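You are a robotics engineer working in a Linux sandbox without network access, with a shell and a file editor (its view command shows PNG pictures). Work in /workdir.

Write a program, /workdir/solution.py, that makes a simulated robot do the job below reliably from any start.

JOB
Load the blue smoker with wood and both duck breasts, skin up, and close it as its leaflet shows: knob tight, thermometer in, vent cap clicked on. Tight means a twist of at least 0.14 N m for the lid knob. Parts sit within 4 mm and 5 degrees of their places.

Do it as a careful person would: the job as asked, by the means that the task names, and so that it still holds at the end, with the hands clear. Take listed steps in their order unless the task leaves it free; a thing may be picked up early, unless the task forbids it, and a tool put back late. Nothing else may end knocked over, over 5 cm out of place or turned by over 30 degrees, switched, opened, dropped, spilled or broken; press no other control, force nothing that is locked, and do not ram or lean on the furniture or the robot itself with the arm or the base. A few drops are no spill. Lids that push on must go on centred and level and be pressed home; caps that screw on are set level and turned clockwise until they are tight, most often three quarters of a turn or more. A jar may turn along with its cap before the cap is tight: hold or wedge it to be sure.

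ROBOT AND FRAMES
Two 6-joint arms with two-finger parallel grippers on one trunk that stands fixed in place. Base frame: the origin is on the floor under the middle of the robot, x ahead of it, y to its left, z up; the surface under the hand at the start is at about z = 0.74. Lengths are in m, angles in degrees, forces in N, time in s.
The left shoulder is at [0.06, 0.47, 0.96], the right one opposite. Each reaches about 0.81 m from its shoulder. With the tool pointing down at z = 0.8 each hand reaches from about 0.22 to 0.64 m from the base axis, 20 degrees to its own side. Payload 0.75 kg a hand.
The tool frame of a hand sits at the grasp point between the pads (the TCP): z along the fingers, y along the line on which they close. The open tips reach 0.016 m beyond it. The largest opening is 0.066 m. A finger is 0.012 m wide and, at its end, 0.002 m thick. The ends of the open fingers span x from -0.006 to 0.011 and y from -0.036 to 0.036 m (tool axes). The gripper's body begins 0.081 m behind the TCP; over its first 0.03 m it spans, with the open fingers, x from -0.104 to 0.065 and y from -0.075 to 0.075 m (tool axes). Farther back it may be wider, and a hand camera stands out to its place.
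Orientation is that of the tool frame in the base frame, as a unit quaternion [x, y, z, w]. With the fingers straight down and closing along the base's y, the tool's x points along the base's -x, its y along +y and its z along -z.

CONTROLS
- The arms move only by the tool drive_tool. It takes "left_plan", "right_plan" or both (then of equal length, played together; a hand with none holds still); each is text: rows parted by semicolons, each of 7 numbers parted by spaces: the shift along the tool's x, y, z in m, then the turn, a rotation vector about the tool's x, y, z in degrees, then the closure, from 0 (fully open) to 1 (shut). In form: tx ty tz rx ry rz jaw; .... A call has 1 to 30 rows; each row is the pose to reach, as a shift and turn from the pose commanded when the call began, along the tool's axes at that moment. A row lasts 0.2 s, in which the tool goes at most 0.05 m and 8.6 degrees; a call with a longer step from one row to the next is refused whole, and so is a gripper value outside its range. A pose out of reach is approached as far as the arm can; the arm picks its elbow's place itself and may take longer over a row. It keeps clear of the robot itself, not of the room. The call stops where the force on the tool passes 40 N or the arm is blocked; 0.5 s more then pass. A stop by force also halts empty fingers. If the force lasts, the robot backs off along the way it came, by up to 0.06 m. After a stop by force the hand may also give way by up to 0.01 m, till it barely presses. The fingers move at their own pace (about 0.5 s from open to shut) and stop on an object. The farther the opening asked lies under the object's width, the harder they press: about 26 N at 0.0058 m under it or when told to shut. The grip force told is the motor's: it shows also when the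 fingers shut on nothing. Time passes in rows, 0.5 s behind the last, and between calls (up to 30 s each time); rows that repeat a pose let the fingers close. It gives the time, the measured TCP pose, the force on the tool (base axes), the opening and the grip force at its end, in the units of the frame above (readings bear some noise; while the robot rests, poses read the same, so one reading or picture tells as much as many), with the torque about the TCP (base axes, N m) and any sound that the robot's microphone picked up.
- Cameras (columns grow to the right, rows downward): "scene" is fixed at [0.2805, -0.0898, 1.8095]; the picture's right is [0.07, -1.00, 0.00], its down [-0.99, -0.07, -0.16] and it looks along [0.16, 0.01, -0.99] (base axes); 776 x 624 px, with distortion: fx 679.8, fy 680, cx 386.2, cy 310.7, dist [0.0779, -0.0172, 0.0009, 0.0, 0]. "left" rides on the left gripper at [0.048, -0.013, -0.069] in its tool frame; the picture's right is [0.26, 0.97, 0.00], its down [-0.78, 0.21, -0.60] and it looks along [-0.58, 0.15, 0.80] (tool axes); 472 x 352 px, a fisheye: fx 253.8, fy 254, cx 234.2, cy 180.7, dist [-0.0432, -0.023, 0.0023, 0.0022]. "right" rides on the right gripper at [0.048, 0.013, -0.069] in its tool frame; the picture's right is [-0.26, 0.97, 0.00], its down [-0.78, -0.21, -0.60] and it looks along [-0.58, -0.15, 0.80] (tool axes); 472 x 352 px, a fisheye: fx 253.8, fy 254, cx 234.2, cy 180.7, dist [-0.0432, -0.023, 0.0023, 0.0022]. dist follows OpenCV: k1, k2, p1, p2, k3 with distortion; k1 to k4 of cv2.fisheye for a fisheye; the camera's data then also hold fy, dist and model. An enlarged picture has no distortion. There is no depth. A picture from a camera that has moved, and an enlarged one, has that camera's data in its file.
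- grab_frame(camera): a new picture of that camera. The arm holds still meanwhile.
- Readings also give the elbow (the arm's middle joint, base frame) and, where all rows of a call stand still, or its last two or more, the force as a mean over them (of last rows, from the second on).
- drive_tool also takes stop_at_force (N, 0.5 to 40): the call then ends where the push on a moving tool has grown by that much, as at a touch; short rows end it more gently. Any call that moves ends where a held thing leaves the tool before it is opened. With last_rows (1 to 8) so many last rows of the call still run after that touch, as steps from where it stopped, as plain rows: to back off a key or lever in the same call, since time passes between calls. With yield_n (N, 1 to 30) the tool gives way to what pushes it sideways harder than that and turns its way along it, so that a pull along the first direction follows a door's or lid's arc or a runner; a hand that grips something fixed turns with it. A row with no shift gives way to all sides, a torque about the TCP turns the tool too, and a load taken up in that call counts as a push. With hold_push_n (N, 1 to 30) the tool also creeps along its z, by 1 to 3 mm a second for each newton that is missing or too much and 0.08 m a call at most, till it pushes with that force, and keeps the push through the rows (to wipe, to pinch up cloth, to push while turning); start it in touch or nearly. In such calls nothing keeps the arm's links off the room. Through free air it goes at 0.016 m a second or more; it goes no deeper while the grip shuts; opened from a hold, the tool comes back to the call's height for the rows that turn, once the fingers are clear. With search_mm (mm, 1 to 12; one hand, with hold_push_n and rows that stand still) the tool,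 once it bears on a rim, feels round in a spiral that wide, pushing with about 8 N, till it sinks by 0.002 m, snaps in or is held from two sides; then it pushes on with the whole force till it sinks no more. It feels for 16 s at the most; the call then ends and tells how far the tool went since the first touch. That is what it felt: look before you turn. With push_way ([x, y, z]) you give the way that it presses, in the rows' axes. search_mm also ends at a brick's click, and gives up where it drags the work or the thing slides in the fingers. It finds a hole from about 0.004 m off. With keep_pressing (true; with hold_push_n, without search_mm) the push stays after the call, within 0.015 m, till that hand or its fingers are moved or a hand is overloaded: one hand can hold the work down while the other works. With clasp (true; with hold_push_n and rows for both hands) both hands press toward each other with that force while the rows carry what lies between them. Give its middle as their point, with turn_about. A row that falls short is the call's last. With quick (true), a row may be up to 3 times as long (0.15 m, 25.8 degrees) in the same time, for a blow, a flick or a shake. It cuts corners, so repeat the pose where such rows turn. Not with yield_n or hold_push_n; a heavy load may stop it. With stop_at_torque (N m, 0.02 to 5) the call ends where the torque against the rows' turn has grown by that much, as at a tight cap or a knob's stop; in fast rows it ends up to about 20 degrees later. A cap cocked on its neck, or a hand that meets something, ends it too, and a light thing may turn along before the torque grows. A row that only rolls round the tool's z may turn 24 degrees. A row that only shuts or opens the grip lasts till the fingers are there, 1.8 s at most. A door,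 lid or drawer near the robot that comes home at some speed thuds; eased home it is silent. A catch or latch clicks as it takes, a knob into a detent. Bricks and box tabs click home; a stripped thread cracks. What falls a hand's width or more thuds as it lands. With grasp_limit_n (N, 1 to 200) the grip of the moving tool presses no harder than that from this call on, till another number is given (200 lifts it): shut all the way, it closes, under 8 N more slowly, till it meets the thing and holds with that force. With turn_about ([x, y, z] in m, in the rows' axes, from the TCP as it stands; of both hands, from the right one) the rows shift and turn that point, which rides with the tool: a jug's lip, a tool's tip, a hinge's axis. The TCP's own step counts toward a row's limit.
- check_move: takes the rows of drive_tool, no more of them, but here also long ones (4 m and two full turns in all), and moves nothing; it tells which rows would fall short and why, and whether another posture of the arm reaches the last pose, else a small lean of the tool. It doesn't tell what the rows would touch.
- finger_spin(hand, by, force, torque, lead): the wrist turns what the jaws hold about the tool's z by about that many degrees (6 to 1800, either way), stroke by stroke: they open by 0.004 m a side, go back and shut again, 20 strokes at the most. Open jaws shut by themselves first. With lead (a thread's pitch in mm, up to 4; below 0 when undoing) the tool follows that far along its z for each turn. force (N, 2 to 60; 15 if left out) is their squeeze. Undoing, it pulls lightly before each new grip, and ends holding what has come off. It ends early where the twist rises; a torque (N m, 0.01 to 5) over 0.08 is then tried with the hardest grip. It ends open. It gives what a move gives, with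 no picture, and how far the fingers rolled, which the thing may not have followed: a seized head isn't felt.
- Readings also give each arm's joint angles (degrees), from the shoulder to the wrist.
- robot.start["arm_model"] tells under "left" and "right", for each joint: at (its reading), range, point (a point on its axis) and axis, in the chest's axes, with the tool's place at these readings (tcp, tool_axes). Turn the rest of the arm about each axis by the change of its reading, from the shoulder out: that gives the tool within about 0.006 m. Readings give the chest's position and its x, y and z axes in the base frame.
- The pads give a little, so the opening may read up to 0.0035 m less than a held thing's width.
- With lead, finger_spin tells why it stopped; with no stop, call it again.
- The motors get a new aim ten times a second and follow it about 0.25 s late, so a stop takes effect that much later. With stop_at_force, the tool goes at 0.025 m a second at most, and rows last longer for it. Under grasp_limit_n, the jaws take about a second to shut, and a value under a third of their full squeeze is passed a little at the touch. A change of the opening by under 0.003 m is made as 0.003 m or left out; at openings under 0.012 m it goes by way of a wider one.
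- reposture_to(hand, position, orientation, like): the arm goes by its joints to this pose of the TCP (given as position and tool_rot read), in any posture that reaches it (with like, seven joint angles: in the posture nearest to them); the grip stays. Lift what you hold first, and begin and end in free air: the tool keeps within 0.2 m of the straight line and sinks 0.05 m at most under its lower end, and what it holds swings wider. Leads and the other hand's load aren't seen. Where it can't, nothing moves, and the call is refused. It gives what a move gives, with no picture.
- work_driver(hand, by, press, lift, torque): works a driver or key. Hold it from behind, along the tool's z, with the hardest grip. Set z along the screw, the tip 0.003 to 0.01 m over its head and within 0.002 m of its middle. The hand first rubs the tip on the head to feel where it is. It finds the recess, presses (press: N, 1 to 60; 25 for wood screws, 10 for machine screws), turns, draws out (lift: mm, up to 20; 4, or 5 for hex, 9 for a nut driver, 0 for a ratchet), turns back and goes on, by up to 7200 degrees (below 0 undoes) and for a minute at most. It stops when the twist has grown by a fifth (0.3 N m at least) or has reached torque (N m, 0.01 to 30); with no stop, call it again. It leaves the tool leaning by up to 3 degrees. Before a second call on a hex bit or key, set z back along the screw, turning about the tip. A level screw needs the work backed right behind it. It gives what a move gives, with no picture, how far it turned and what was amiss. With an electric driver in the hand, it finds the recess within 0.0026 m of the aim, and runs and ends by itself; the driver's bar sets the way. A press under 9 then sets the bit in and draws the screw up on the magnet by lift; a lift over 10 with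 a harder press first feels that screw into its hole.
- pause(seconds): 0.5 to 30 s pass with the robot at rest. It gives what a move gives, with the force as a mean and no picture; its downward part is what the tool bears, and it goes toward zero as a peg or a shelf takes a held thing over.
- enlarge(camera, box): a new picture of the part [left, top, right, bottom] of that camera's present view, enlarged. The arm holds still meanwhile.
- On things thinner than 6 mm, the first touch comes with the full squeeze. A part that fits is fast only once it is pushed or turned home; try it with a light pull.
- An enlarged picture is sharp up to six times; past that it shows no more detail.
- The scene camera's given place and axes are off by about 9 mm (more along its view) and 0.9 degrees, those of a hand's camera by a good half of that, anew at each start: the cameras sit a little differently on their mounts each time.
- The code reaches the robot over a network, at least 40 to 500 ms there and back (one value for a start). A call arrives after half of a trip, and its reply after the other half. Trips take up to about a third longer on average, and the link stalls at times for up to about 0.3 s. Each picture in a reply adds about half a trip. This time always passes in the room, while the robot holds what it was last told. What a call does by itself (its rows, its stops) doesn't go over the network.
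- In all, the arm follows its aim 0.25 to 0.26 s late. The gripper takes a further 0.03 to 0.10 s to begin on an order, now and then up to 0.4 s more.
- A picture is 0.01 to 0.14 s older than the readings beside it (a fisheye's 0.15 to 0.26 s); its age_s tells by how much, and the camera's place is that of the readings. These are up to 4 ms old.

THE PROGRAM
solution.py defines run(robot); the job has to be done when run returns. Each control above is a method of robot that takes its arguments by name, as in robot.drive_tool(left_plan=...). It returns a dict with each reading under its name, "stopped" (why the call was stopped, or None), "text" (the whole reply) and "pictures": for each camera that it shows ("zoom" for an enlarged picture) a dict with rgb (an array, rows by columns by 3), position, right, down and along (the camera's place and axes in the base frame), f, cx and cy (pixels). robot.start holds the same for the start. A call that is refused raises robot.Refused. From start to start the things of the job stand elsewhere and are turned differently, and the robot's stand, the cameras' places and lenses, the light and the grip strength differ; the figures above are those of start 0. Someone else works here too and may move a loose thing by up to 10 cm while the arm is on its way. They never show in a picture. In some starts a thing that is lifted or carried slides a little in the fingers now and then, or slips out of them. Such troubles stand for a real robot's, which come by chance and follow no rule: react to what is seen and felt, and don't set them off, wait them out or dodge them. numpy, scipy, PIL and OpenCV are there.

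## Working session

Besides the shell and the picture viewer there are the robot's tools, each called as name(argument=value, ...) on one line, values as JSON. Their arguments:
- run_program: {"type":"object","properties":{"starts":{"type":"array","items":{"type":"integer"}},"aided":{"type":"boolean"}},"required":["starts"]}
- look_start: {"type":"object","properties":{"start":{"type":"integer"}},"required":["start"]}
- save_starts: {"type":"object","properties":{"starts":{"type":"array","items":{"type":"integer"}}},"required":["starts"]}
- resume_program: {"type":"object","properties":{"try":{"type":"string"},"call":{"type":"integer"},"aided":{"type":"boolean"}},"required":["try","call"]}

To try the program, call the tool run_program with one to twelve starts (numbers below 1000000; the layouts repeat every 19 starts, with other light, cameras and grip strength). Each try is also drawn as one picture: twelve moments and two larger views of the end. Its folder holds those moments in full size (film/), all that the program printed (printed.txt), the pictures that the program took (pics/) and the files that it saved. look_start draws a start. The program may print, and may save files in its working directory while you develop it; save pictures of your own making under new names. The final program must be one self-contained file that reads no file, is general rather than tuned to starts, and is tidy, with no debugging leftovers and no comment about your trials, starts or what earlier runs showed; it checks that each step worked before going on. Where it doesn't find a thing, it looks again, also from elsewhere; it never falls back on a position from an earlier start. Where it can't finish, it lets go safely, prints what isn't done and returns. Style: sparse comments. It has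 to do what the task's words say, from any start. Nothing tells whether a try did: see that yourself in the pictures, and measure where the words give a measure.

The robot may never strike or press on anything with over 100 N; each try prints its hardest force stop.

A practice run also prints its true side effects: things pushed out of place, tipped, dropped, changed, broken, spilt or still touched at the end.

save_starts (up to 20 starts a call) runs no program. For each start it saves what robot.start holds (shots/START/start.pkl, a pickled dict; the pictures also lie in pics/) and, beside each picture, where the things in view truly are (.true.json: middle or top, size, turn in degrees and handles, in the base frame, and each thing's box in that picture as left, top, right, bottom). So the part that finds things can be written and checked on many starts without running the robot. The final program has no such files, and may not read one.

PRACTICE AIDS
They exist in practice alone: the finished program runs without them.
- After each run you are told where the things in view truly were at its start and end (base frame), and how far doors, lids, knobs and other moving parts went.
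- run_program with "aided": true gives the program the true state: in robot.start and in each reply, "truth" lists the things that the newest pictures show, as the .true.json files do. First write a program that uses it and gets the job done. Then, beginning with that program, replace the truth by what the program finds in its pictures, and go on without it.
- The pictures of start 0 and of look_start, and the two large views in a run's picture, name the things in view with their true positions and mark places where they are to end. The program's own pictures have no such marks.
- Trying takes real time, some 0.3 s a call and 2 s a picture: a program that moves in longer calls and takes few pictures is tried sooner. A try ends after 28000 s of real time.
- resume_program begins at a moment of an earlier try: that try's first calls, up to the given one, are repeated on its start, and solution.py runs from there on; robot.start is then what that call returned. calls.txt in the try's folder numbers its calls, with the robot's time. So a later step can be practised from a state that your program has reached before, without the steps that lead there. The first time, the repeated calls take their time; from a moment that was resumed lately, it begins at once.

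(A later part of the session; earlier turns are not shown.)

```bash
cd /workdir; cat src/c_models.py; cat dev/dr.py; cat dev/rep.sh dev/tr.sh dev/build.sh
```

```text
# ---------------------------------------------------------------- shapes of the things
# A thing's frame is at the middle of its foot. An edge row holds a point, its tangent, the way
# inward, the change of tone expected on going inward (or zeros) and a weight.

WOOD, BLUE, RED, SKIN = (0, -0.26, 0), (-0.15, 0.44, 0.06), (-0.1, -0.74, -0.5), (0.05, -0.25, -0.05)
BLACK, STEEL, SATIN, SHINY, WHITE = (-0.45, 0, 0), (0, 0, 0), (0.15, 0, 0), (0.3, 0, 0), (0.15, -0.03, 0)
ANY, DARKER, LIGHTER = (0, 0, 0), (-1, 0, 0), (1, 0, 0)


def edge_rows(points, tangents, inward, cue, weight):
    parts = (tangents, inward, cue)
    return np.c_[points, np.hstack([np.broadcast_to(p, points.shape) for p in parts]), np.full(len(points), weight)]


def line(a, b, inward, cue=ANY, weight=1.0, count=20):
    return edge_rows(np.linspace(a, b, count), unit(np.subtract(b, a)), inward, cue, weight)


def ring(centre, radius, cue, weight=1.0, count=24):
    out = np.array([rz(a)[:, 0] for a in np.arange(count) * 360 / count])
    return edge_rows(centre + radius * out, np.cross(EZ, out), -out, cue, weight)


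def frame(x, y, z, cue, weight):
    return [side for s in (-1, 1) for side in (line([s * x, 6 - y, z], [s * x, y - 6, z], -s * EX, cue, weight, 26),
                                               line([6 - x, s * y, z], [x - 6, s * y, z], -s * EY, cue, weight, 16))]


class Outline:
    """The rim, and the sharp edges inside it, of a convex shape as seen from a point."""

    def __init__(self, corners, tone, count, weight=1.0, creases=0.0):
        hull = ConvexHull(corners)
        self.corners, self.tone, self.count, self.weight, self.creases = corners, tone, count, weight, creases
        self.middle, self.planes = hull.points[hull.vertices].mean(0), hull.equations
        self.ends, self.faces, cosine = creases_of(hull)
        self.sharp = cosine < 0.5

    def edges(self, eye):
        front = self.planes[:, :3] @ eye + self.planes[:, 3] > 0
        one, other = front[self.faces[0]], front[self.faces[1]]
        rim = one != other
        use = rim | (one & other & self.sharp & (self.creases > 0))
        a, b, rim = self.ends[0][use], self.ends[1][use], rim[use]
        if not len(a):
            return np.zeros((0, 13))
        length = norm(unit(a - eye) - unit(b - eye), axis=1)
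        total = np.cumsum(length)
        at = (np.arange(self.count) + 0.5) / self.count * total[-1]
        k = np.searchsorted(total, at)
        points = b[k] + (a[k] - b[k]) * ((total[k] - at) / length[k])[:, None]
        rows = edge_rows(points, unit(b[k] - a[k]), unit(self.middle - points), ANY, self.weight)
        rows[rim[k], 9:12] = np.nan
        rows[~rim[k], 12] *= self.creases
        return rows


def lathe(profile, y=0):
    return np.array([rz(a) @ [r, 0, z] + y * EY for a in range(0, 360, 9) for r, z in profile])


def stack(levels, corner=0.0):
    """Corners of rounded rectangles given as half length, half width and height."""
    return np.array([np.r_[np.sign(rz(a)[:2, 0]) * [x - corner, y - corner], z] + corner * rz(a)[:, 0]
                     for a in np.add.outer([0, 90, 180, 270], [1, 45, 89]).ravel() for x, y, z in levels])


def breast(profile, power=2.7):
    t = np.radians(np.arange(0, 360, 7.5))
    x, y = (np.sign(v) * abs(v) ** (2 / power) for v in (np.cos(t), np.sin(t)))
    return np.vstack([np.c_[x * a, y * b, np.full(len(t), z)] for a, b, z in profile])


class Kind(Body):
    def __init__(self, size, tone, solids, outlines, marks=(), least=0.55):
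        super().__init__(solids)
        self.size, self.tone, self.outlines = np.array(size, float), tone, outlines
        self.marks = np.vstack([np.zeros((0, 13)), *marks])
        self.least = least  # the share of its edges that a true match shows


def grid_wires():
    thin, thick = (lathe([(r, -1), (r, 1)])[::3] for r in (0.8, 1.35))
    wires = [Outline((thin * [1, 1, 56])[:, [2, 0, 1]] + [0, 12.03 * k, 2.6], SHINY, 8, 0.3) for k in range(-7, 8) if k]
    for half, far, order in ((54, 96.7, [2, 0, 1]), (88, 61.7, [0, 2, 1])):
        wires += [Outline((thick * [1, 1, half])[:, order] + np.array([s * far, 1.6, 0])[order], SHINY, 36)
                  for s in (-1, 1)]
    return wires


PAN_WALLS = [part for s in (-1, 1) for part in (box((s * 65, s * 68), (-103, 103), (0, 62)),
                                                box((-68, 68), (s * 100, s * 103), (0, 62)),
                                                box((s * 60, s * 65), (-81, 81), (42, 46.5)))]
RIBS = Body([box((s * 24.5, s * 26.5), (-80, 80), (3, 7)) for s in (-1, 1)])
COLLAR, GROMMET, NEEDLE = -70.1, 83.3, 206
BLOCK = np.array([[s * x * k, s * y * k, z] for x, y in ((15.95, 12.45), (-14.4, 14)) for s in (-1, 1)
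                  for k, z in ((0.98, 0.1), (1, 16.8))])
LID_PARTS = [slab(63, 98, 0, 7), slab(67, 102, 7, 39.5), drum(3, 40, 52), drum(8, 40, 52, COLLAR),
             drum(8, 40, 48, GROMMET)]


def lid_kind(*foot):
    return Kind((136, 206, 52), BLUE, LID_PARTS,
                [Outline(stack([*foot, (68, 103, 37.5), (66, 101, 40)], 5.5), BLUE, 140),
                 Outline(lathe([(8, 40), (8, 47), (7, 48)], GROMMET), BLACK, 24),
                 Outline(lathe([(8, 40), (8, 52)], COLLAR), STEEL, 20, 0.6),
                 Outline(lathe([(3, 40), (3, 52)]), STEEL, 12, 0.6)],
                [ring([0, COLLAR, 52], 5.3, DARKER, 0.6, 16)])


CLOSED = lid_kind((66.9, 101.9, -52.4), (68, 103, -48.4))  # on the pan, the two have one outline
KINDS = {
    "pan": Kind((136, 206, 62), BLUE, PAN_WALLS + [slab(66, 101, 0, 3)],
                [Outline(stack([(66.9, 101.9, 2.6), (68, 103, 6.6), (68, 103, 61.2)], 5), BLUE, 160)],
                frame(65.3, 100.3, 62, DARKER, 1) + frame(67.8, 102.8, 61.5, ANY, 0.6)),
    "lid": lid_kind((68, 103, 7.2)),
    "guard": Kind((112, 188, 37), SHINY,
                  [slab(55, 93, 0, 26.5), slab(6, 50, 26, 37), box((-56, 56), (91, 94), (26, 30.5)),
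                   box((-56, 56), (-94, -91), (26, 30.5))],
                  [Outline(stack([(56, 94, 26.8), (56, 94, 30)]), SATIN, 120),
                   Outline(stack([(6, 50, 26.5), (6, 50, 35), (4, 48, 37)]), SHINY, 40, 0.7)],
                  [line([-4, s * 49.5, 36], [4, s * 49.5, 36], -s * EY, ANY, 1.5, 6) for s in (-1, 1)]),
    "grid": Kind((127, 197, 30), STEEL, [slab(62, 97, 0, 1), slab(20, 1.5, 2, 30)],
                 grid_wires() + [Outline(stack([(19.8, 1.3, 3), (19.8, 1.3, 29.3)]), WOOD, 30, 0.7, 1)], least=0.45),
    "block": Kind((32, 28, 17), WOOD, [Solid(BLOCK)], [Outline(BLOCK, WOOD, 72, creases=1)], least=0.6),
    "duck": Kind((112, 50, 26), SKIN, [Solid(breast([(55, 24, 0), (55, 24, 14), (35, 13, 25)])[::3])],
                 [Outline(breast([(52.6, 22.2, 0), (55.6, 25.2, 6), (55.6, 25.2, 11), (53.2, 22.8, 18.6),
                                  (39.6, 16.2, 24.5)]), SKIN, 80)], least=0.45),
    "knob": Kind((36, 36, 28), BLACK, [drum(17.5, 14, 27.5), drum(10, 0, 14)],
                 [Outline(lathe([(15, 14.1), (16.9, 15.1), (17.7, 17), (17.7, 25), (16.8, 27), (15, 27.8)]), BLACK, 60),
                  Outline(lathe([(10, 0), (10, 14)]), BLACK, 24, 0.7)]),
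    "cap": Kind((24, 24, 17), RED, [drum(12, 0, 17)],
                [Outline(lathe([(11.9, 0), (11.9, 15.3), (11.4, 16.4), (10.3, 16.9)]), RED, 50)],
                [ring([0, 0, -0.2], 8.3, DARKER, count=24)]),
    "thermometer": Kind((36, 36, 53), STEEL, [drum(18, 40, 52.4), drum(2, 0, 40)],
                        [Outline(lathe([(18, 40), (18, 52.4)]), STEEL, 30, 0.4),
                         Outline(lathe([(2, 0), (2, 34)]), STEEL, 24, 0.6)],
                        [ring([0, 0, 52.4], 17.8, LIGHTER, count=48), ring([0, 0, 52.8], 1.7, DARKER, count=10)]),
    "stand": Kind((80, 44, 40), WOOD, [slab(40, 22, 0, 40)],
                  [Outline(stack([(40, 22, 0), (40, 22, 40)]), WOOD, 110, creases=1)]),
    "board": Kind((280, 66, 8), WHITE, [slab(140, 33, 0, 8)],
                  [Outline(stack([(140, 33, 0.5), (140, 33, 7.5)], 2), WHITE, 140)]),
}
SKIRTED = Outline(stack([(55, 88, 0), (56, 94, 26.8), (56, 94, 30)]), SATIN, 150, creases=1)  # a leaning guard's

# The leaflet's steps: the sort of part, what bears it, and its place along and above that.
SLOTS = [("block", "pan", 56, 3.3), ("block", "pan", 0, 3.3), ("block", "pan", -56, 3.3), ("guard", "pan", 0, 3.3),
         ("grid", "pan", 0, 46.5), ("duck", "pan", 46.6, 49.5), ("duck", "pan", -46.6, 49.5), ("lid", "pan", 0, 55),
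         ("knob", "lid", 0, 44), ("cap", "lid", COLLAR, 41.5), ("thermometer", "lid", GROMMET, 14)]

TIP = np.array([2.7, 0, 16])
HAND_BODY = [box((-25, 38), (-75, 75), (-108, -81)), box((-104, -30), (-23, 23), (-140, -92)),
             box((-30, 32), (-32, 32), (-215, -100)), box((38, 68), (-27, 27), (-92, -65))]
HOUSING = Body(HAND_BODY)
PLATFORM = Kind((82, 1120, 95), BLACK, [box((100, 182), (-560, 560), (TABLE, 835))], [])


def finger_solids(width):
    """The two fingers, each as a blade and a knuckle, in the tool frame."""
    blade = [(-2.1, 0, 16), (7.5, 0, 16), (-2.1, 2.2, 16), (7.5, 2.2, 16),
             (-26, 6, -50), (21, 6, -50), (-26, 30, -50), (21, 30, -50)]
    knuckle = [(x, y, z) for x, z in ((18, -35), (30, -47), (28, -60), (20, -81), (-22, -81), (-27, -50))
               for y in (6, 26 if z > -55 else 38)]
    return [Solid((np.array(part) + width / 2 * EY) * [1, s, 1]) for part in (blade, knuckle) for s in (-1, 1)]


@lru_cache(None)
def hand_body(width):
    return Body(finger_solids(width) + HAND_BODY)


def finger_edges(width):
    rows = []
    for s in (-1, 1):
        y, out = s * (width / 2 + 0.12), s * EY
        inner, outer = np.array([-0.36, s * 0.1, -1]), np.array([0.2, s * 0.43, -1])
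        rows += [line([-1, y, 16.1], [5, y, 16.1], out - EZ, DARKER, 3, 8),
                 line([-2.1, y, 16] + 3 * inner, [-2.1, y, 16] + 50 * inner, out, DARKER, count=24),
                 line([7.5, y + s * 2.15, 16] + 2 * outer, [7.5, y + s * 2.15, 16] + 30 * outer, -EX, DARKER)]
    return np.vstack(rows)


def visible_edges(kind, T, eye, others, floor=0.0):
    """The edges of a thing at T that others, listed as (kind, pose), do not hide with their parts above a floor."""
    local = apply(inv(T), eye)
    outlines = [SKIRTED, kind.outlines[1]] if kind is KINDS["guard"] and tilt_of(T) > 25 else kind.outlines
    parts = [outline.edges(local) for outline in outlines]
    tones = np.vstack([np.tile(o.tone, (len(p), 1)) for o, p in zip(outlines, parts)] + [kind.marks[:, :3]])
    rows = np.vstack(parts + [kind.marks])
    behind, nearest = np.tile(np.array(WOOD), (len(rows), 1)), np.full(len(rows), np.inf)
    clear, sight = np.ones(len(rows), bool), apply(T, rows[:, :3]) - eye
    own = 1 - 3 / norm(sight, axis=1)
    foreign = np.minimum(own, (floor - eye[2]) / np.minimum(sight[:, 2], -1e-3))
    for other, place in [(kind, T)] + others:
        into = inv(place) @ T
        start, points = apply(into, local), apply(into, rows[:, :3])
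        for solid in other.solids:
            t = solid.crossing(start, points, -0.8 if place is T else 0.3)
            clear &= t > (own if place is T else foreign)
            behind[t < nearest], nearest = other.tone, np.minimum(t, nearest)
    contrast = tones - behind
    rim = np.isnan(rows[:, 9])
    rows[rim, 9:12] = (unit(contrast) * (norm(contrast, axis=1, keepdims=True) > 0.2))[rim]
    return rows[clear]
# dr.py RUN.. [-v] [only]: replays the search for a dropped flat part on stored pictures
from ls import *
from sv import load
import re,time
def cases(prefixes):
    for d in sorted(sum((glob.glob(f'/workdir/runs/{p}*') for p in prefixes),[])):
        L=open(d+'/trace.txt').read().split('\n'); pend=None; state=None; prev=None
        for i,l in enumerate(L):
            if ' STATE ' in l and not pend: state=int(l.split()[0])
            if 'FORCED DROP' in l: pend=l.split()[3]; at=np.array(re.findall(r'-?\d+\.?\d*',l.split('[')[1]),float)
            elif '!!!' in l and 'slipped out' in l or '!!!' in l and 'left the' in l:
                g=[x for x in L[:i] if ' GRASP ' in x][-1].split()[2]
                if g in ('guard','grid','lid'): pend=g; at=None
            m=re.search(r'SURVEY #(\d+)',l)
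            if m and pend:
                zs=[]
                for k in L[i+1:]:
                    if 'SURVEY' in k or ' STATE ' in k: break
                    z=re.search(r'zoom #(\d+)',k)
                    if z: zs.append(int(z.group(1)))
                yield d.split('/')[-1],state,pend,at,(prev,int(m.group(1))),zs; pend=None
            if m: prev=int(m.group(1))
def setup(run,state,sort,at,n,zs):
    j=loaded(run,state); s0=load(run,n[0]); s=load(run,n[1]); s.free=s.free0; j.overview=s; s.T=j.scene_camera(); j.tones=s.tones
    Z=[]
    for k in zs:
        try: z=load(run,k); z.free=z.free0; Z.append(z)
        except IndexError: pass
    def zoom(points,margin):
        def cover(z):
            z.T=j.scene_camera(); u=z.project(points); return (min(20,np.minimum(u,z.size-u).min()),z.lens['f'])
        return max(Z+[s],key=cover)
    j.zoom=zoom
    th=j.things[sort]; then=th.place(); tr=[t for t in s.d['truth'] if NAMES.get(t['name'])==sort][0]
    at=np.array(tr['centre'])*1000+[10,10,0] if at is None else at
    th.parent=None; th.belief.put(sort,flat(at[0],at[1],tr['yaw']+5),[5]*6); j.mislay(th); th.sighting=(s0.tones,then)
    return j,s,th,tr
def error(j,s,th,tr):
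    p=[t for t in s.d['truth'] if NAMES.get(t['name'])=='pan'][0]; pan=j.things['pan']
    mid=lambda t: apply(t.place(),[0,0,t.kind.size[2]/2])
    return mid(th)-mid(pan)-(np.array(tr['centre'])-p['centre'])*1000, wrap(yaw_of(th.place())-yaw_of(pan.place())-tr['yaw']+p['yaw'],180)
if __name__=='__main__':
    A=[a for a in sys.argv[1:] if a[0]!='-']; VERB[0]='-v' in sys.argv; ims=[]
    for c in cases(A[0].split(',')):
        if len(A)>1 and not any(re.search(a,c[0]+c[2]) for a in A[1:]): continue
        j,s,th,tr=setup(*c); t0=time.time()
        m=j.look_for(th); e,y=error(j,s,th,tr)
        ok=th.found and norm(e[:2])<5 and abs(e[2])<8 and abs(tilt_of(th.place())-tr['tilt'])<7
        print('ok ' if ok else 'BAD',c[0][-3:],c[2],'merit %.2f'%m,th.found,th.parent and th.parent.name,'err',e,'yaw %.1f'%y,'tilt %.0f true'%tilt_of(th.place()),tr['tilt'],'%.0fs'%(time.time()-t0),flush=True)
        DBG.clear()
        if th.found and '-p' in sys.argv:
            z=j.zoom(apply(th.place(),th.kind.wire),0); j.fit_thing(z,j.scene_camera,['scene'],th,2); ims.append(label(show(z,DBG,360/z.size.max()),c[0][-3:]+c[2])); DBG.clear()
    if ims: pack(ims)
#!/bin/bash
# rep.sh RUNDIRPREFIX : short report
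for d in /workdir/runs/$1*; do echo "== $d"; grep -E "GRASP|REST|INSPECT|!!!|END|STROKE|twist|stopped" $d/trace.txt | sed -E 's/([0-9]\.[0-9])[0-9]+/\1/g; s/ +/ /g' | cut -c1-${2:-110}; done
#!/bin/bash
# tr.sh RUN from to [regex] [cols]
awk -v a=$2 -v b=$3 '$1>=a && $1<=b' /workdir/runs/$1*/trace.txt | grep -E "${4:-.}" | sed -E 's/([0-9]\.[0-9]{2})[0-9]+/\1/g; s/ +/ /g; s/\[ /[/g' | cut -c1-${5:-170}
#!/bin/bash
# build.sh [dev main [RUN CALL]]  -> solution.py ; without argument the final file
cd /workdir
if [ -n "$1" ]; then cat src/[a-y]_*.py dev/devpre.py dev/$1 > solution.py; if [ -n "$2" ]; then echo "RESUME=('$2',$3)" >> solution.py; else echo "RESUME=None" >> solution.py; fi; else cat src/[a-z]_*.py | grep -v '# DEV$' > solution.py; fi
python3 -c "import ast;ast.parse(open('/workdir/solution.py').read())" && wc -l solution.py
```

```bash
cd /workdir; du -sh runs; ls runs | cut -c1-3 | sort | uniq -c | tr '\n' ' '; cat dev/main_f.py; cat dev/ls.py dev/sv.py
```

```text
47G	runs
      1 002       1 003       1 004       1 005       2 006       1 007       4 008       2 009       1 010       1 011       1 012       1 013       1 014       1 017       1 018       1 019       1 020       1 021       1 022       1 023       1 024       1 025       1 026       1 027       2 028       2 029       2 030       4 031       4 032       4 033       4 034       5 035       8 036       4 037       1 038       1 039       8 040       1 041       4 042       4 043      12 044       1 045       1 046      12 047       1 048       1 049       1 050       1 051       1 052       1 053      12 054       1 055       1 056       1 057      12 058      12 059       1 060      12 061      12 062 
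# forced drops of the flat parts at a distance from their seat
class Dropper(Job):
    def carry(s, arm, goal, margin):
        sort = arm.held.sort; end = goal @ s.belief[arm.held.name]
        if sort not in s.plan or norm((end - s.things['pan'].place())[:2, 3]) > 60: return super().carry(arm, goal, margin)
        go = arm.go; left = s.plan.pop(sort)
        def cut(T, step=25, **k):
            if step != 20: return go(T, step, **k)
            path = arm.path(arm.place(), T, 6); d = [norm((arm.place(q) - T)[:2, 3]) for q in path]
            go(arm.place(path[int(np.argmin(abs(np.array(d) - left)))]), 20)
            trace('FORCED DROP', sort, left, arm.held.place()[:3, 3]); arm.open(arm.hold.release); arm.shut(200); raise Stopped('forced drop of the ' + sort)
        arm.go = cut
        try: super().carry(arm, goal, margin)
        finally: del arm.go
def run(robot):
    robot=Spy(robot)
    j=_JOB[0]=load_state(Dropper,robot,*RESUME) if RESUME else Dropper(robot)
    rng = np.random.default_rng(int(abs(robot.start['left_position'][0] * 1e4 + robot.start['right_position'][1] * 1e6)))
    j.plan = {} if RESUME else {sort: round(rng.uniform(10, far)) for sort, far in (('guard', 135), ('grid', 150), ('lid', 160))}; trace('PLAN', j.plan)
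    do_job(j); trace('END real',round(time.time()-_T0),'cpu',round(time.process_time()))
from lib import *
class RR: pass
def loaded(run,call,cls=Job):
    r=RR(); r.start=pickle.load(open('/workdir/shots/0/start.pkl','rb')); return load_state(cls,r,run,call)
# sv.py RUN k n1 n2 ... : overlay of the fits of shots
from lib import *
def load(run,n):
    d=pickle.load(open(glob.glob(f'/workdir/runs/{run}*/shot{n:03d}.pkl')[0],'rb')); s=Shot(d['lens']); s.T=d['T']; s.d=d; s.free0=s.free.copy(); s.free=np.unpackbits(d["free"])[:s.free.size].reshape(s.free.shape); return s
if __name__=='__main__':
    ims=[]
    for a in sys.argv[3:]:
        n,*b=a.split(':'); s=load(sys.argv[1],int(n)); k=float(sys.argv[2])
        im=show(s,[(s,u,w) for u,w in s.d['dbg']],k)
        if b: l,t,r,bt=[int(int(v)*k) for v in b[0].split(',')]; im=im[t:bt,l:r]
        ims.append(label(im,n))
    pack(ims)
```

```bash
cd /workdir; cat src/e_arm.py; cat dev/devpre.py | head -120
```

```text
# ---------------------------------------------------------------- arm control

# Reading minus command of each joint once it has moved up, or down, its range.
LAG = np.array([[-0.14, 0.12], [0.41, 3.35], [-0.1, 0.8], [-0.15, 0.15], [-0.22, 0.34], [-0.33, 0.28]])
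GIVE = np.array([0.23, 0.24, 0.24, 0.5, 0.5, 0.5])  # degrees per N m
LEARNING = np.array([0.35, 0.7, 0.5, 0.3, 0.3, 0.3])
LIMITS = np.array([[-165, -95, 24, -165, 8, -172], [165, 69, 172, 165, 123, 172]])
DRIFT = [1, 1, 1, 0.25, 0.25, 0.25]
OPEN = 66


class Stopped(Trouble):
    """A move ended early."""


class Arm:
    """One arm, with its friction and with the errors of its readings as parts of the belief."""

    def __init__(self, robot, belief, name):
        self.robot, self.belief, self.name = robot, belief, name
        self.side = side = 1 if name == "left" else -1
        self.signs = np.array([-side, 1, 1, -side, 1, -side])
        self.blocks = [(name, part) for part in ("zero", "flex", "tool", "drift")]
        self.mount = name, "mount"
        self.q, self.held, self.hold, self.jaw = None, None, None, 0.0
        self.parked = self.synced = self.calibrated = self.clicked = False
        self.way, self.extra, self.load = np.zeros(6, int), np.zeros((6, 2)), np.zeros(3)
        self.forget()
        self.read(robot.start)
        self.aim = self.q - self.lag(self.q)

    def forget(self):
        """Drops all that is known of the errors of the readings and of where the camera sits."""
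        belief, side, self.calibrated = self.belief, self.side, False
        belief.put(self.blocks[0], np.zeros(6), [1.2, 1.5, 1.5, 3, 2.5, 2.5])
        belief.put(self.blocks[1], np.zeros(6), [0.8] * 6)
        belief.put(self.blocks[2], np.eye(4), [2, 2, 3, 0.4, 0.4, 0.4])
        belief.put(self.blocks[3], np.zeros(6), DRIFT)
        axes = np.c_[[0.256 * side, 0.9667, 0], [-0.7756, 0.2054 * side, -0.5969], [-0.577, 0.1528 * side, 0.8023]]
        belief.put(self.mount, pose([47.8, -12.6 * side, -70], turn(turn_of(axes))), [4, 4, 4, 0.35, 0.35, 0.35])

    def read(self, reply):
        name = self.name
        T = pose(np.array(reply[name + "_position"]) * 1000, Rotation.from_quat(reply[name + "_tool_rot"]).as_matrix())
        q = np.delete(reply[name + "_joint angles"], 2) * self.signs
        J = jacobian(self.side, q)
        q = q + np.linalg.solve(J.T @ J + 1.3 * np.eye(6), J.T @ between(fk(self.side, q), T))
        if self.q is not None:
            self.belief.fade(self.blocks[3], np.exp(-norm((q - self.q) * [1, 1, 1, 0.6, 0.6, 0.4]) / 40), DRIFT)
        self.q, self.reply, self.width = q, reply, reply[name + "_gripper_width"] * 1000
        self.clicked |= bool(re.search("heard:.*(snap|click)", reply.get("text", "")))

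    def twist(self):
        """The torque that resists a clockwise turn, in N m."""
        return -self.place()[:3, 2] @ self.reply[self.name + "_torque"]

    def place(self, q=None):
        """Where the tool truly is at these readings."""
        zero, flex, tool, drift = (self.belief[block] for block in self.blocks)
        q = self.q if q is None else q
        return nudge(fk(self.side, q + zero + flex * joint_loads(self.side, q)) @ tool, drift)

    def camera(self):
        return self.place() @ self.belief[self.mount]

    def joints_for(self, T):
        zero, flex, tool, drift = (self.belief[block] for block in self.blocks)
        q = ik(self.side, nudge(T, -drift) @ inv(tool))
        if q is not None:
            q = q - zero - flex * joint_loads(self.side, q - zero)
            if ((q > LIMITS[0]) & (q < LIMITS[1])).all():
                return q
        return None

    def over(self, T, z):
        """The pose T at another height, drawn toward the shoulder as far as the reach demands."""
        back = unit(np.r_[[60, 470 * self.side] - T[:2, 3], np.zeros(4)])
        for pull in range(0, 150, 10):
            U = nudge(at_height(T, z), pull * back)
            q = self.joints_for(U)
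            if q is not None and q[2] > 36:
                return U
        return at_height(T, z)

    def lag(self, q, way=None):
        way, scale = self.way if way is None else way, np.ones(6)
        scale[1:3] = np.maximum(0.2, joint_loads(self.side, q)[1:3])
        torque = np.degrees(self.load @ jacobian(self.side, q)[:3]) / 1000
        return LAG[range(6), way] * scale + self.extra[range(6), way] + GIVE * torque

    def path(self, A, B, step=25):
        """Readings along a straight, eased move, turning whichever way the wrist allows."""
        yaw = yaw_of(B[:3, :3] @ A[:3, :3].T)
        rest, shift = turn_of(rz(-yaw) @ B[:3, :3] @ A[:3, :3].T), B[:3, 3] - A[:3, 3]
        for angle in (yaw, yaw - np.copysign(360, yaw)):
            count = int(1.5 * max(norm(shift), 3.5 * abs(angle), 3.5 * norm(rest)) / step) + 2
            t = np.linspace(0, 1, count + 1)
            path = [self.joints_for(pose(A[:3, 3] + s * shift, rz(s * angle) @ turn(s * rest) @ A[:3, :3]))
                    for s in t * t * (3 - 2 * t)]
            if all(q is not None for q in path) and abs(np.diff(path, axis=0)).max() < 25:
                return path[1:]
        return None

    def play(self, aims, **options):
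        """Sends commanded joint angles as rows."""
        for first in range(0, len(aims), 30):
            origin, part = inv(fk(self.side, self.aim)), aims[first:first + 30]
            steps = [origin @ fk(self.side, q) for q in part]
            rows = "; ".join(" ".join(f"{v:.6f}" for v in (*D[:3, 3] / 1000, *turn_of(D), self.jaw)) for D in steps)
            self.read(self.robot.drive_tool(**{self.name + "_plan": rows}, **options))
            self.aim, self.parked = part[-1], False
            trace("play", self.name, len(part), "dev", self.q - self.aim, "F", np.array(self.reply[self.name + "_contact_force"]), "w", round(self.width, 1), options, brief(self.reply))  # DEV
            if self.reply["stopped"] or "out of reach" in self.reply["text"]:
                self.lose_aim()
                raise Stopped(f"the {self.name} arm stopped: {self.reply['stopped'] or 'out of reach'}")

    def lose_aim(self):
        self.aim, self.synced = self.q - [0, 1.8, 0.3, 0, 0, 0], False

    def relax(self):
        """Takes the strain off the arm, so that it stays put when it lets go."""
        self.load, self.extra = np.zeros(3), np.zeros((6, 2))
        self.play(list(np.linspace(self.aim, self.q - (self.lag(self.q, 0) + self.lag(self.q, 1)) / 2, 4)[1:]))

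    def follow(self, path, learn=True, **options):
        """Moves the readings along a path, commanding each joint ahead by its friction."""
        last, aims, asked = self.q, [self.aim], np.zeros(6, bool)
        for k, q in enumerate(path):
            way = self.way
            moves = abs((path[min(2, len(path) - 1)] if k < 2 else q) - last) > 0.04
            self.way = np.where(moves, (path[min(2, len(path) - 1)] if k < 2 else q) < last, way)
            stages = [self.q, q] if k == 0 and (way != self.way).any() else [q]
            last, asked = np.where(moves & (k > 1), q, last), asked | moves
            for stage in stages:
                aim = np.where(asked, stage - self.lag(stage), aims[-1])
                step = between(fk(self.side, aims[-1]), fk(self.side, aim))
                aims += list(np.linspace(aims[-1], aim, int(max(norm(step[:3]) / 45, norm(step[3:]) / 8)) + 2)[1:])
        before = self.q  # DEV
        self.play(aims[1:] + aims[-1:], **options)
        pickle.dump((self.side, before, np.array(path), np.array(aims), self.q, self.way.copy(), asked, learn, self.held and self.held.sort), open("moves.pkl", "ab"))  # DEV
        if learn and self.synced:
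            self.extra[range(6), self.way] += np.clip(self.q - path[-1], -1.5, 1.5) * asked * LEARNING
        elif learn:
            self.aim = self.aim + (self.q - path[-1]) * asked
        trace("  miss", between(self.place(path[-1]), self.place()), "q", self.q - path[-1], "way", self.way)  # DEV

    def go(self, T, step=25, **options):
        path = self.path(self.place(), T, step)
        if path is None:
            raise Trouble(f"the {self.name} arm cannot reach {T[:3, 3].round()}")
        self.follow(path, **options)

    def joints_to_shift(self, point, miss, spared=()):
        """The change of the joints that shifts a point of the tool, sparing the shoulder and elbow, which stick."""
        weight, cost = np.array([1, 1, 0.5, 0.8, 0.8, 0.8]), np.array([0.5, 0.5, 1.0, 0.2, 0.2, 0.2])
        J, cost[list(spared)] = jacobian(self.side, self.q), 1e3
        J[:3] += np.radians(np.cross(J[3:].T, self.place()[:3, :3] @ point).T)
        J = J * weight[:, None]
        for _ in range(3):
            change = np.linalg.solve(J.T @ J + np.diag(cost ** 2), J.T @ (miss * weight))
            cost[abs(change) < [0.04, 0.12, 0.45, 0, 0, 0]] = 1e3
        return change

    def creep(self, T, point=TIP, stir=0.0, **options):
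        """A short move of a point of the tool, which may circle on its way; returns how far it stays off."""
        miss = between(self.place() @ pose(point), T @ pose(point))
        count = 28 if stir else int(norm(miss[:3]) / 3) + 1
        t = np.linspace(0, 1, count + 1)[1:, None]
        path = self.q + t * self.joints_to_shift(point, miss)
        if stir:
            circle = [self.joints_to_shift(point, stir * axis, (1, 2)) for axis in np.eye(6)[:2]]
            path += np.minimum(1, 8 * np.minimum(t, 1 - t)) * np.c_[np.cos(20 * t), np.sin(20 * t)] @ circle
        self.follow(list(path), **options)
        return between(self.place() @ pose(point), T @ pose(point))

    def press(self, force, **options):
        """Pushes straight down for a while."""
        rows = "; ".join([f"0 0 0 0 0 0 {self.jaw}"] * 12)
        self.read(self.robot.drive_tool(**{self.name + "_plan": rows}, hold_push_n=force,
                                        push_way=list(-self.place()[2, :3]), **options))
        trace("press", self.name, force, options, "at", self.place()[:3, 3], "F", np.array(self.reply[self.name + "_contact_force"]), brief(self.reply))  # DEV
        self.lose_aim()

    def roll(self, angle, step, **options):
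        """Turns the last joint alone; tells whether it went all the way."""
        count = int(abs(angle) / step) + 1
        try:
            self.play([self.aim + np.eye(6)[5] * angle * (k + 1) / count for k in range(count)], **options)
        except Stopped:
            return False
        return True

    def settle(self, T, tolerance=0.5, point=TIP):
        miss = between(self.place() @ pose(point), T @ pose(point))
        blocked = 0
        for _ in range(3):
            if norm(miss[:2]) < tolerance and abs(miss[2]) < 1 + tolerance and norm(miss[3:]) < 1.3:
                break
            miss = self.creep(T, point)
            blocked += miss[2] < -4
            pressing = self.reply[self.name + "_contact_force"][2] > 19
            if blocked == 3 or (blocked and pressing):
                raise Stopped(f"the {self.name} hand bears on something")
            if pressing:
                break

    def jump(self, T):
        """Goes through free air by the joints, which also sets the command anew."""
        q = self.joints_for(T)
        if q is None:
            raise Trouble(f"the {self.name} arm cannot reach {T[:3, 3].round()}")
        self.way, self.extra = (q < self.q) * 1, np.zeros((6, 2))
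        aim = q - self.lag(q)
        goal = fk(self.side, aim)
        self.read(self.robot.reposture_to(hand=self.name, position=list(goal[:3, 3] / 1000),
                                          orientation=list(Rotation.from_matrix(goal[:3, :3]).as_quat()),
                                          like=list(np.insert(aim * self.signs, 2, 0))))
        self.aim, self.parked, self.synced = aim, False, True
        trace("jump", self.name, T[:3, 3], "q", q, "miss", self.q - q, brief(self.reply))  # DEV
        if self.reply["stopped"]:
            self.lose_aim()
            raise Stopped(f"the {self.name} arm stopped: {self.reply['stopped']}")

    def open(self, width=OPEN):
        self.jaw = 1 - min(width, OPEN) / OPEN
        self.play([self.aim] * 3, grasp_limit_n=200)

    def shut(self, force):
        self.jaw = 1.0
        self.play([self.aim] * 5, grasp_limit_n=force)
import pickle, time, os
np.set_printoptions(precision=1, suppress=True, linewidth=200)
DBG = []; _N = [0]; _TRUTH = []; _T0 = time.time()
NAMES={'smoker pan':'pan','cherry wood block':'block','drip guard':'guard','wire smoker grid':'grid','cured duck breast':'duck','smoker lid':'lid','lid thermometer':'thermometer','lid knob':'knob','vent cap':'cap','thermometer stand':'stand','narrow meat board':'board'}
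_CALLS = [0]; _JOB = [None]
def trace(*a):
    with open('trace.txt', 'a') as f: print(_CALLS[0], *a, file=f)
def brief(r):
    t = r['text'].split('\n'); i = [k for k, l in enumerate(t) if l.startswith('chest axes')]
    return ' | '.join(l for l in (t[i[0] + 1:] if i else t) if not l.startswith(('truth', 'stops so far')))[:400]
def mark(shot):
    _N[0] += 1; shot.n = _N[0]; return _N[0]
def keep(shot):
    if shot is None: return
    pickle.dump(dict(lens=shot.lens, T=shot.T, free=np.packbits(shot.free), dbg=[(u, w) for s, u, w in DBG if s is shot], truth=list(_TRUTH), state={t.name: (t.sort, t.place(), t.parent and t.parent.name) for t in _JOB[0].things.values()}, arms=[(a.q, a.width, a.place()) for a in _JOB[0].arms]), open('shot%03d.pkl' % shot.n, 'wb')); DBG.clear()
def tpose(t): return flat(t['centre'][0]*1000, t['centre'][1]*1000, t['yaw'], t['foot_top_z'][0]*1000)
def true_of(thing):
    c = [t for t in _TRUTH if NAMES.get(t['name']) == thing.sort]
    return min(c, key=lambda t: norm(np.array(t['centre'][:2]) * 1000 - thing.place()[:2, 3])) if c else None
def audit(world, thing, other):
    mid = lambda t: apply(t.place(), [0, 0, t.kind.size[2] / 2])
    a = true_of(thing); b = true_of(other) if isinstance(other, Thing) else None
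    if not a: return
    e = mid(thing) - np.array(a['centre']) * 1000; dy = yaw_of(thing.place()) - a['yaw']; rel = ''
    if b:
        e = e - (mid(other) - np.array(b['centre']) * 1000); dy -= yaw_of(other.place()) - b['yaw']
        rel = 'true rel %s yaw %.1f' % (rz(-b['yaw']) @ (np.array(a['centre']) - b['centre']) * 1000 + [0, 0, (other.kind.size[2] - thing.kind.size[2]) / 2], wrap(a['yaw'] - b['yaw']))
    trace('  AUDIT', thing.name, 'vs', other.name if b else 'world', 'err', e, 'yaw %.1f' % wrap(dy, 180), 'tilt est %.1f true' % tilt_of(thing.place()), a['tilt'], rel)
class Spy:
    def __init__(s, robot): s.robot = robot; s.start = robot.start; s.Refused = robot.Refused; _TRUTH[:] = robot.start.get('truth', [])
    def __getattr__(s, name):
        def call(**k):
            r = getattr(s.robot, name)(**k); _CALLS[0] += 1
            if 'truth' in r and r.get('pictures'): _TRUTH[:] = r['truth']
            return r
        return call
def seed_truth(job, truth, noise=0):
    count = {}
    for t in truth:
        sort = NAMES.get(t['name'])
        if not sort: continue
        count[sort] = count.get(sort, 0) + 1
        name = f'{sort} {count[sort]}' if sort in ('block', 'duck') else sort
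        th = job.things[name]; th.attach(None, tpose(t), [1.5, 1.5, .3, .1, .1, 1.5])
    if not job.things['board'].found:
        a, b = (job.things[f'duck {k}'].place() for k in (1, 2)); m = (a + b)[:3, 3] / 2; d = (a - b)[:2, 3] * np.sign(b[1, 3] - a[1, 3])
        th = job.things['board']; th.attach(None, flat(m[0], m[1], np.degrees(np.arctan2(d[1], d[0]))), [1.5, 1.5, .3, .1, .1, 1.5])
    for n in ('cap', 'thermometer'):
        th = job.things[n]; th.rest(job.things['stand'], th.place()[2, 3] - TABLE, .7, 1)
def save_state(job, tag):
    d = dict(calls=_CALLS[0], belief=job.belief.__dict__, things=[(t.name, {k: v for k, v in t.__dict__.items() if k not in ('belief', 'kind', 'parent', 'origin', 'sighting')}, t.parent and t.parent.name) for t in job.things.values()],
             arms=[{k: (v and v.name if k == 'held' else v) for k, v in a.__dict__.items() if k not in ('robot', 'belief', 'reply', 'hold')} for a in job.arms],
             job={k: v for k, v in job.__dict__.items() if isinstance(v, (np.ndarray, float, int, str)) and k not in ('tones',)}, lens=job.overview.lens)
    pickle.dump(d, open('state%03d.pkl' % _CALLS[0], 'wb')); trace('STATE', tag)
def load_state(cls, robot, run, call):
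    import glob
    d = pickle.load(open(glob.glob('/workdir/runs/%s*/state%03d.pkl' % (run, call))[0], 'rb'))
    robot.start = dict(robot.start, pictures={'scene': d['lens']}); job = cls(robot); job.belief.__dict__.update(d['belief']); job.__dict__.update({k: v for k, v in d['job'].items() if k != 'snapped'}); _CALLS[0] = d['calls']
    for n, v, _ in d['things']: job.things[n].__dict__.update(v)
    every = job.things | {a.name: a for a in job.arms}
    for n, _, p in d['things']: job.things[n].parent = every.get(p)
    if job.things['pan'].parent: job.things['lid'].kind = CLOSED
    for a, v in zip(job.arms, d['arms']): a.__dict__.update(v); a.held = every.get(a.held); a.reply = robot.start
    return job
```

```bash
cd /workdir; du -sh runs/062_start201/*/ runs/062_start201 | head; du -sch runs/062_start201/shot*.pkl | tail -1; for r in 02 03 040 041 042 044 045 046 047 048 049 05 060 061; do rm -rf runs/${r}*/pics; done; df -h /workdir | tail -1; cp -r src dev/src_062; cd dev; ./tr.sh 062_start207 0 9999 "GRASP|!!!|STATE|FIND stand|MERIT stand|AUDIT stand|FORCED" 150 | tail -60
```

```text
3.1M	runs/062_start201/film/
120M	runs/062_start201/pics/
460M	runs/062_start201
280M	total
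/dev/vda        252G   37G   46G  45% /
332 GRASP block 3 right (-93, 5, 8) [302.9 -365.9 739.9]
374 STATE [('block', 'pan', 0, 3.3)]
374 GRASP block 1 right (-93, 5, 8) [256.5 -306.1 739.9]
416 STATE [('block', 'pan', 0, 3.3)]
416 GRASP block 1 right (177, 0, 8) [295.1 -99.1 743.5]
442 STATE [('block', 'pan', -56, 3.3)]
442 GRASP block 2 right (-93, 10, 8) [259. -230.4 739.9]
489 STATE [('guard', 'pan', 0, 3.3)]
489 GRASP guard right (90, 5, 10) [262.6 -499. 739.9]
505 !!! the right arm stopped: stopped in row 8 (right hand): the held thing left the tool; the commanded pose is now the measured one 
525 STATE [('guard', 'pan', 0, 3.3)]
525 GRASP guard right (-90, 5, 10) [261. -496.5 740. ]
543 FORCED DROP guard 123 [284.7 -224.2 851.3]
545 !!! forced drop of the guard 
561 GRASP guard right (90, 10, 10) [292.4 -216.1 767.9]
592 STATE [('guard', 'pan', 0, 3.3)]
592 GRASP guard right (90, 0, 10) [264.4 -499.7 740. ]
650 STATE [('grid', 'pan', 0, 46.5)]
650 GRASP grid right (0, 15, 10) [614.6 -257.1 740.7]
671 FORCED DROP grid 89 [380.5 -141.3 830.9]
673 !!! forced drop of the grid 
681 GRASP grid right (-180, 15, 10) [380. -139.8 799.3]
716 STATE [('grid', 'pan', 0, 46.5)]
716 GRASP grid right (1, 20, 10) [615.6 -257.5 740.8]
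760 STATE [('duck', 'pan', 46.6, 49.5)]
760 GRASP duck 1 right (0, 15, 8) [358.3 49.3 747.9]
802 STATE [('duck', 'pan', -46.6, 49.5)]
802 GRASP duck 2 left (0, 15, 8) [361.8 193.5 747.9]
852 STATE [('duck', 'pan', -46.6, 49.5)]
852 GRASP duck 2 right (180, 0, 4.5) [248.6 -98.8 789.8]
886 STATE [('lid', 'pan', 0, 55)]
886 GRASP lid left (30, 20, 10) [594.6 250. 739.8]
904 FORCED DROP lid 144 [387.8 10.2 853.8]
906 !!! forced drop of the lid 
921 FIND stand area [(0.55, array([230., -62.]), 0), (0.55, array([346., -68.]), 0), (0.49, array([268., -70.]), 0), (0.46, array([248., 40.]), 0)]
925 AUDIT stand vs world err [-1.5 -0. -1.6] yaw -0.2 tilt est 0.5 true 0 
925 MERIT stand 0.47 0.33
933 GRASP lid left (105, 10, 10) [368.1 19.4 775.2]
967 STATE [('duck', 'pan', 46.6, 49.5)]
967 GRASP duck 1 right (180, 3, 4.5) [340. -103.6 789.7]
1006 STATE [('lid', 'pan', 0, 55)]
1006 GRASP lid left (15, 20, 10) [590.6 251.2 739.7]
1064 !!! the left arm stopped: stopped in row 15 (left hand): the held thing left the tool; the commanded pose is now the measured one 
1072 STATE [('lid', 'pan', 0, 55)]
1072 GRASP lid right (15, 0, 10) [292.1 -92.7 795.3]
1109 STATE [('knob', 'lid', 0, 44)]
1109 GRASP knob right (-135, 145, 7) [378.8 -355. 768.3]
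1188 STATE [('knob', 'lid', 0, 44)]
1188 GRASP knob right (0, 35, 7) [373.9 -260.8 748.7]
1219 STATE [('knob', 'lid', 0, 44)]
1219 GRASP knob right (0, 0, 8) [441.4 -245.3 739.9]
1255 STATE [('cap', 'lid', -70.1, 41.5)]
1255 GRASP knob right (15, 0, 8) [293.1 -99.7 837. ]
1303 STATE [('cap', 'lid', -70.1, 41.5)]
1303 GRASP cap right (60, 0, 8) [244. 16.8 778.6]
1342 STATE [('thermometer', 'lid', 83.3, 14)]
1342 GRASP cap right (30, 0, 17) [222.4 -101. 836.9]
1361 STATE [('thermometer', 'lid', 83.3, 14)]
1361 GRASP thermometer right (-90, 0, 8) [244.7 57.6 744.3]
1400 STATE []
```

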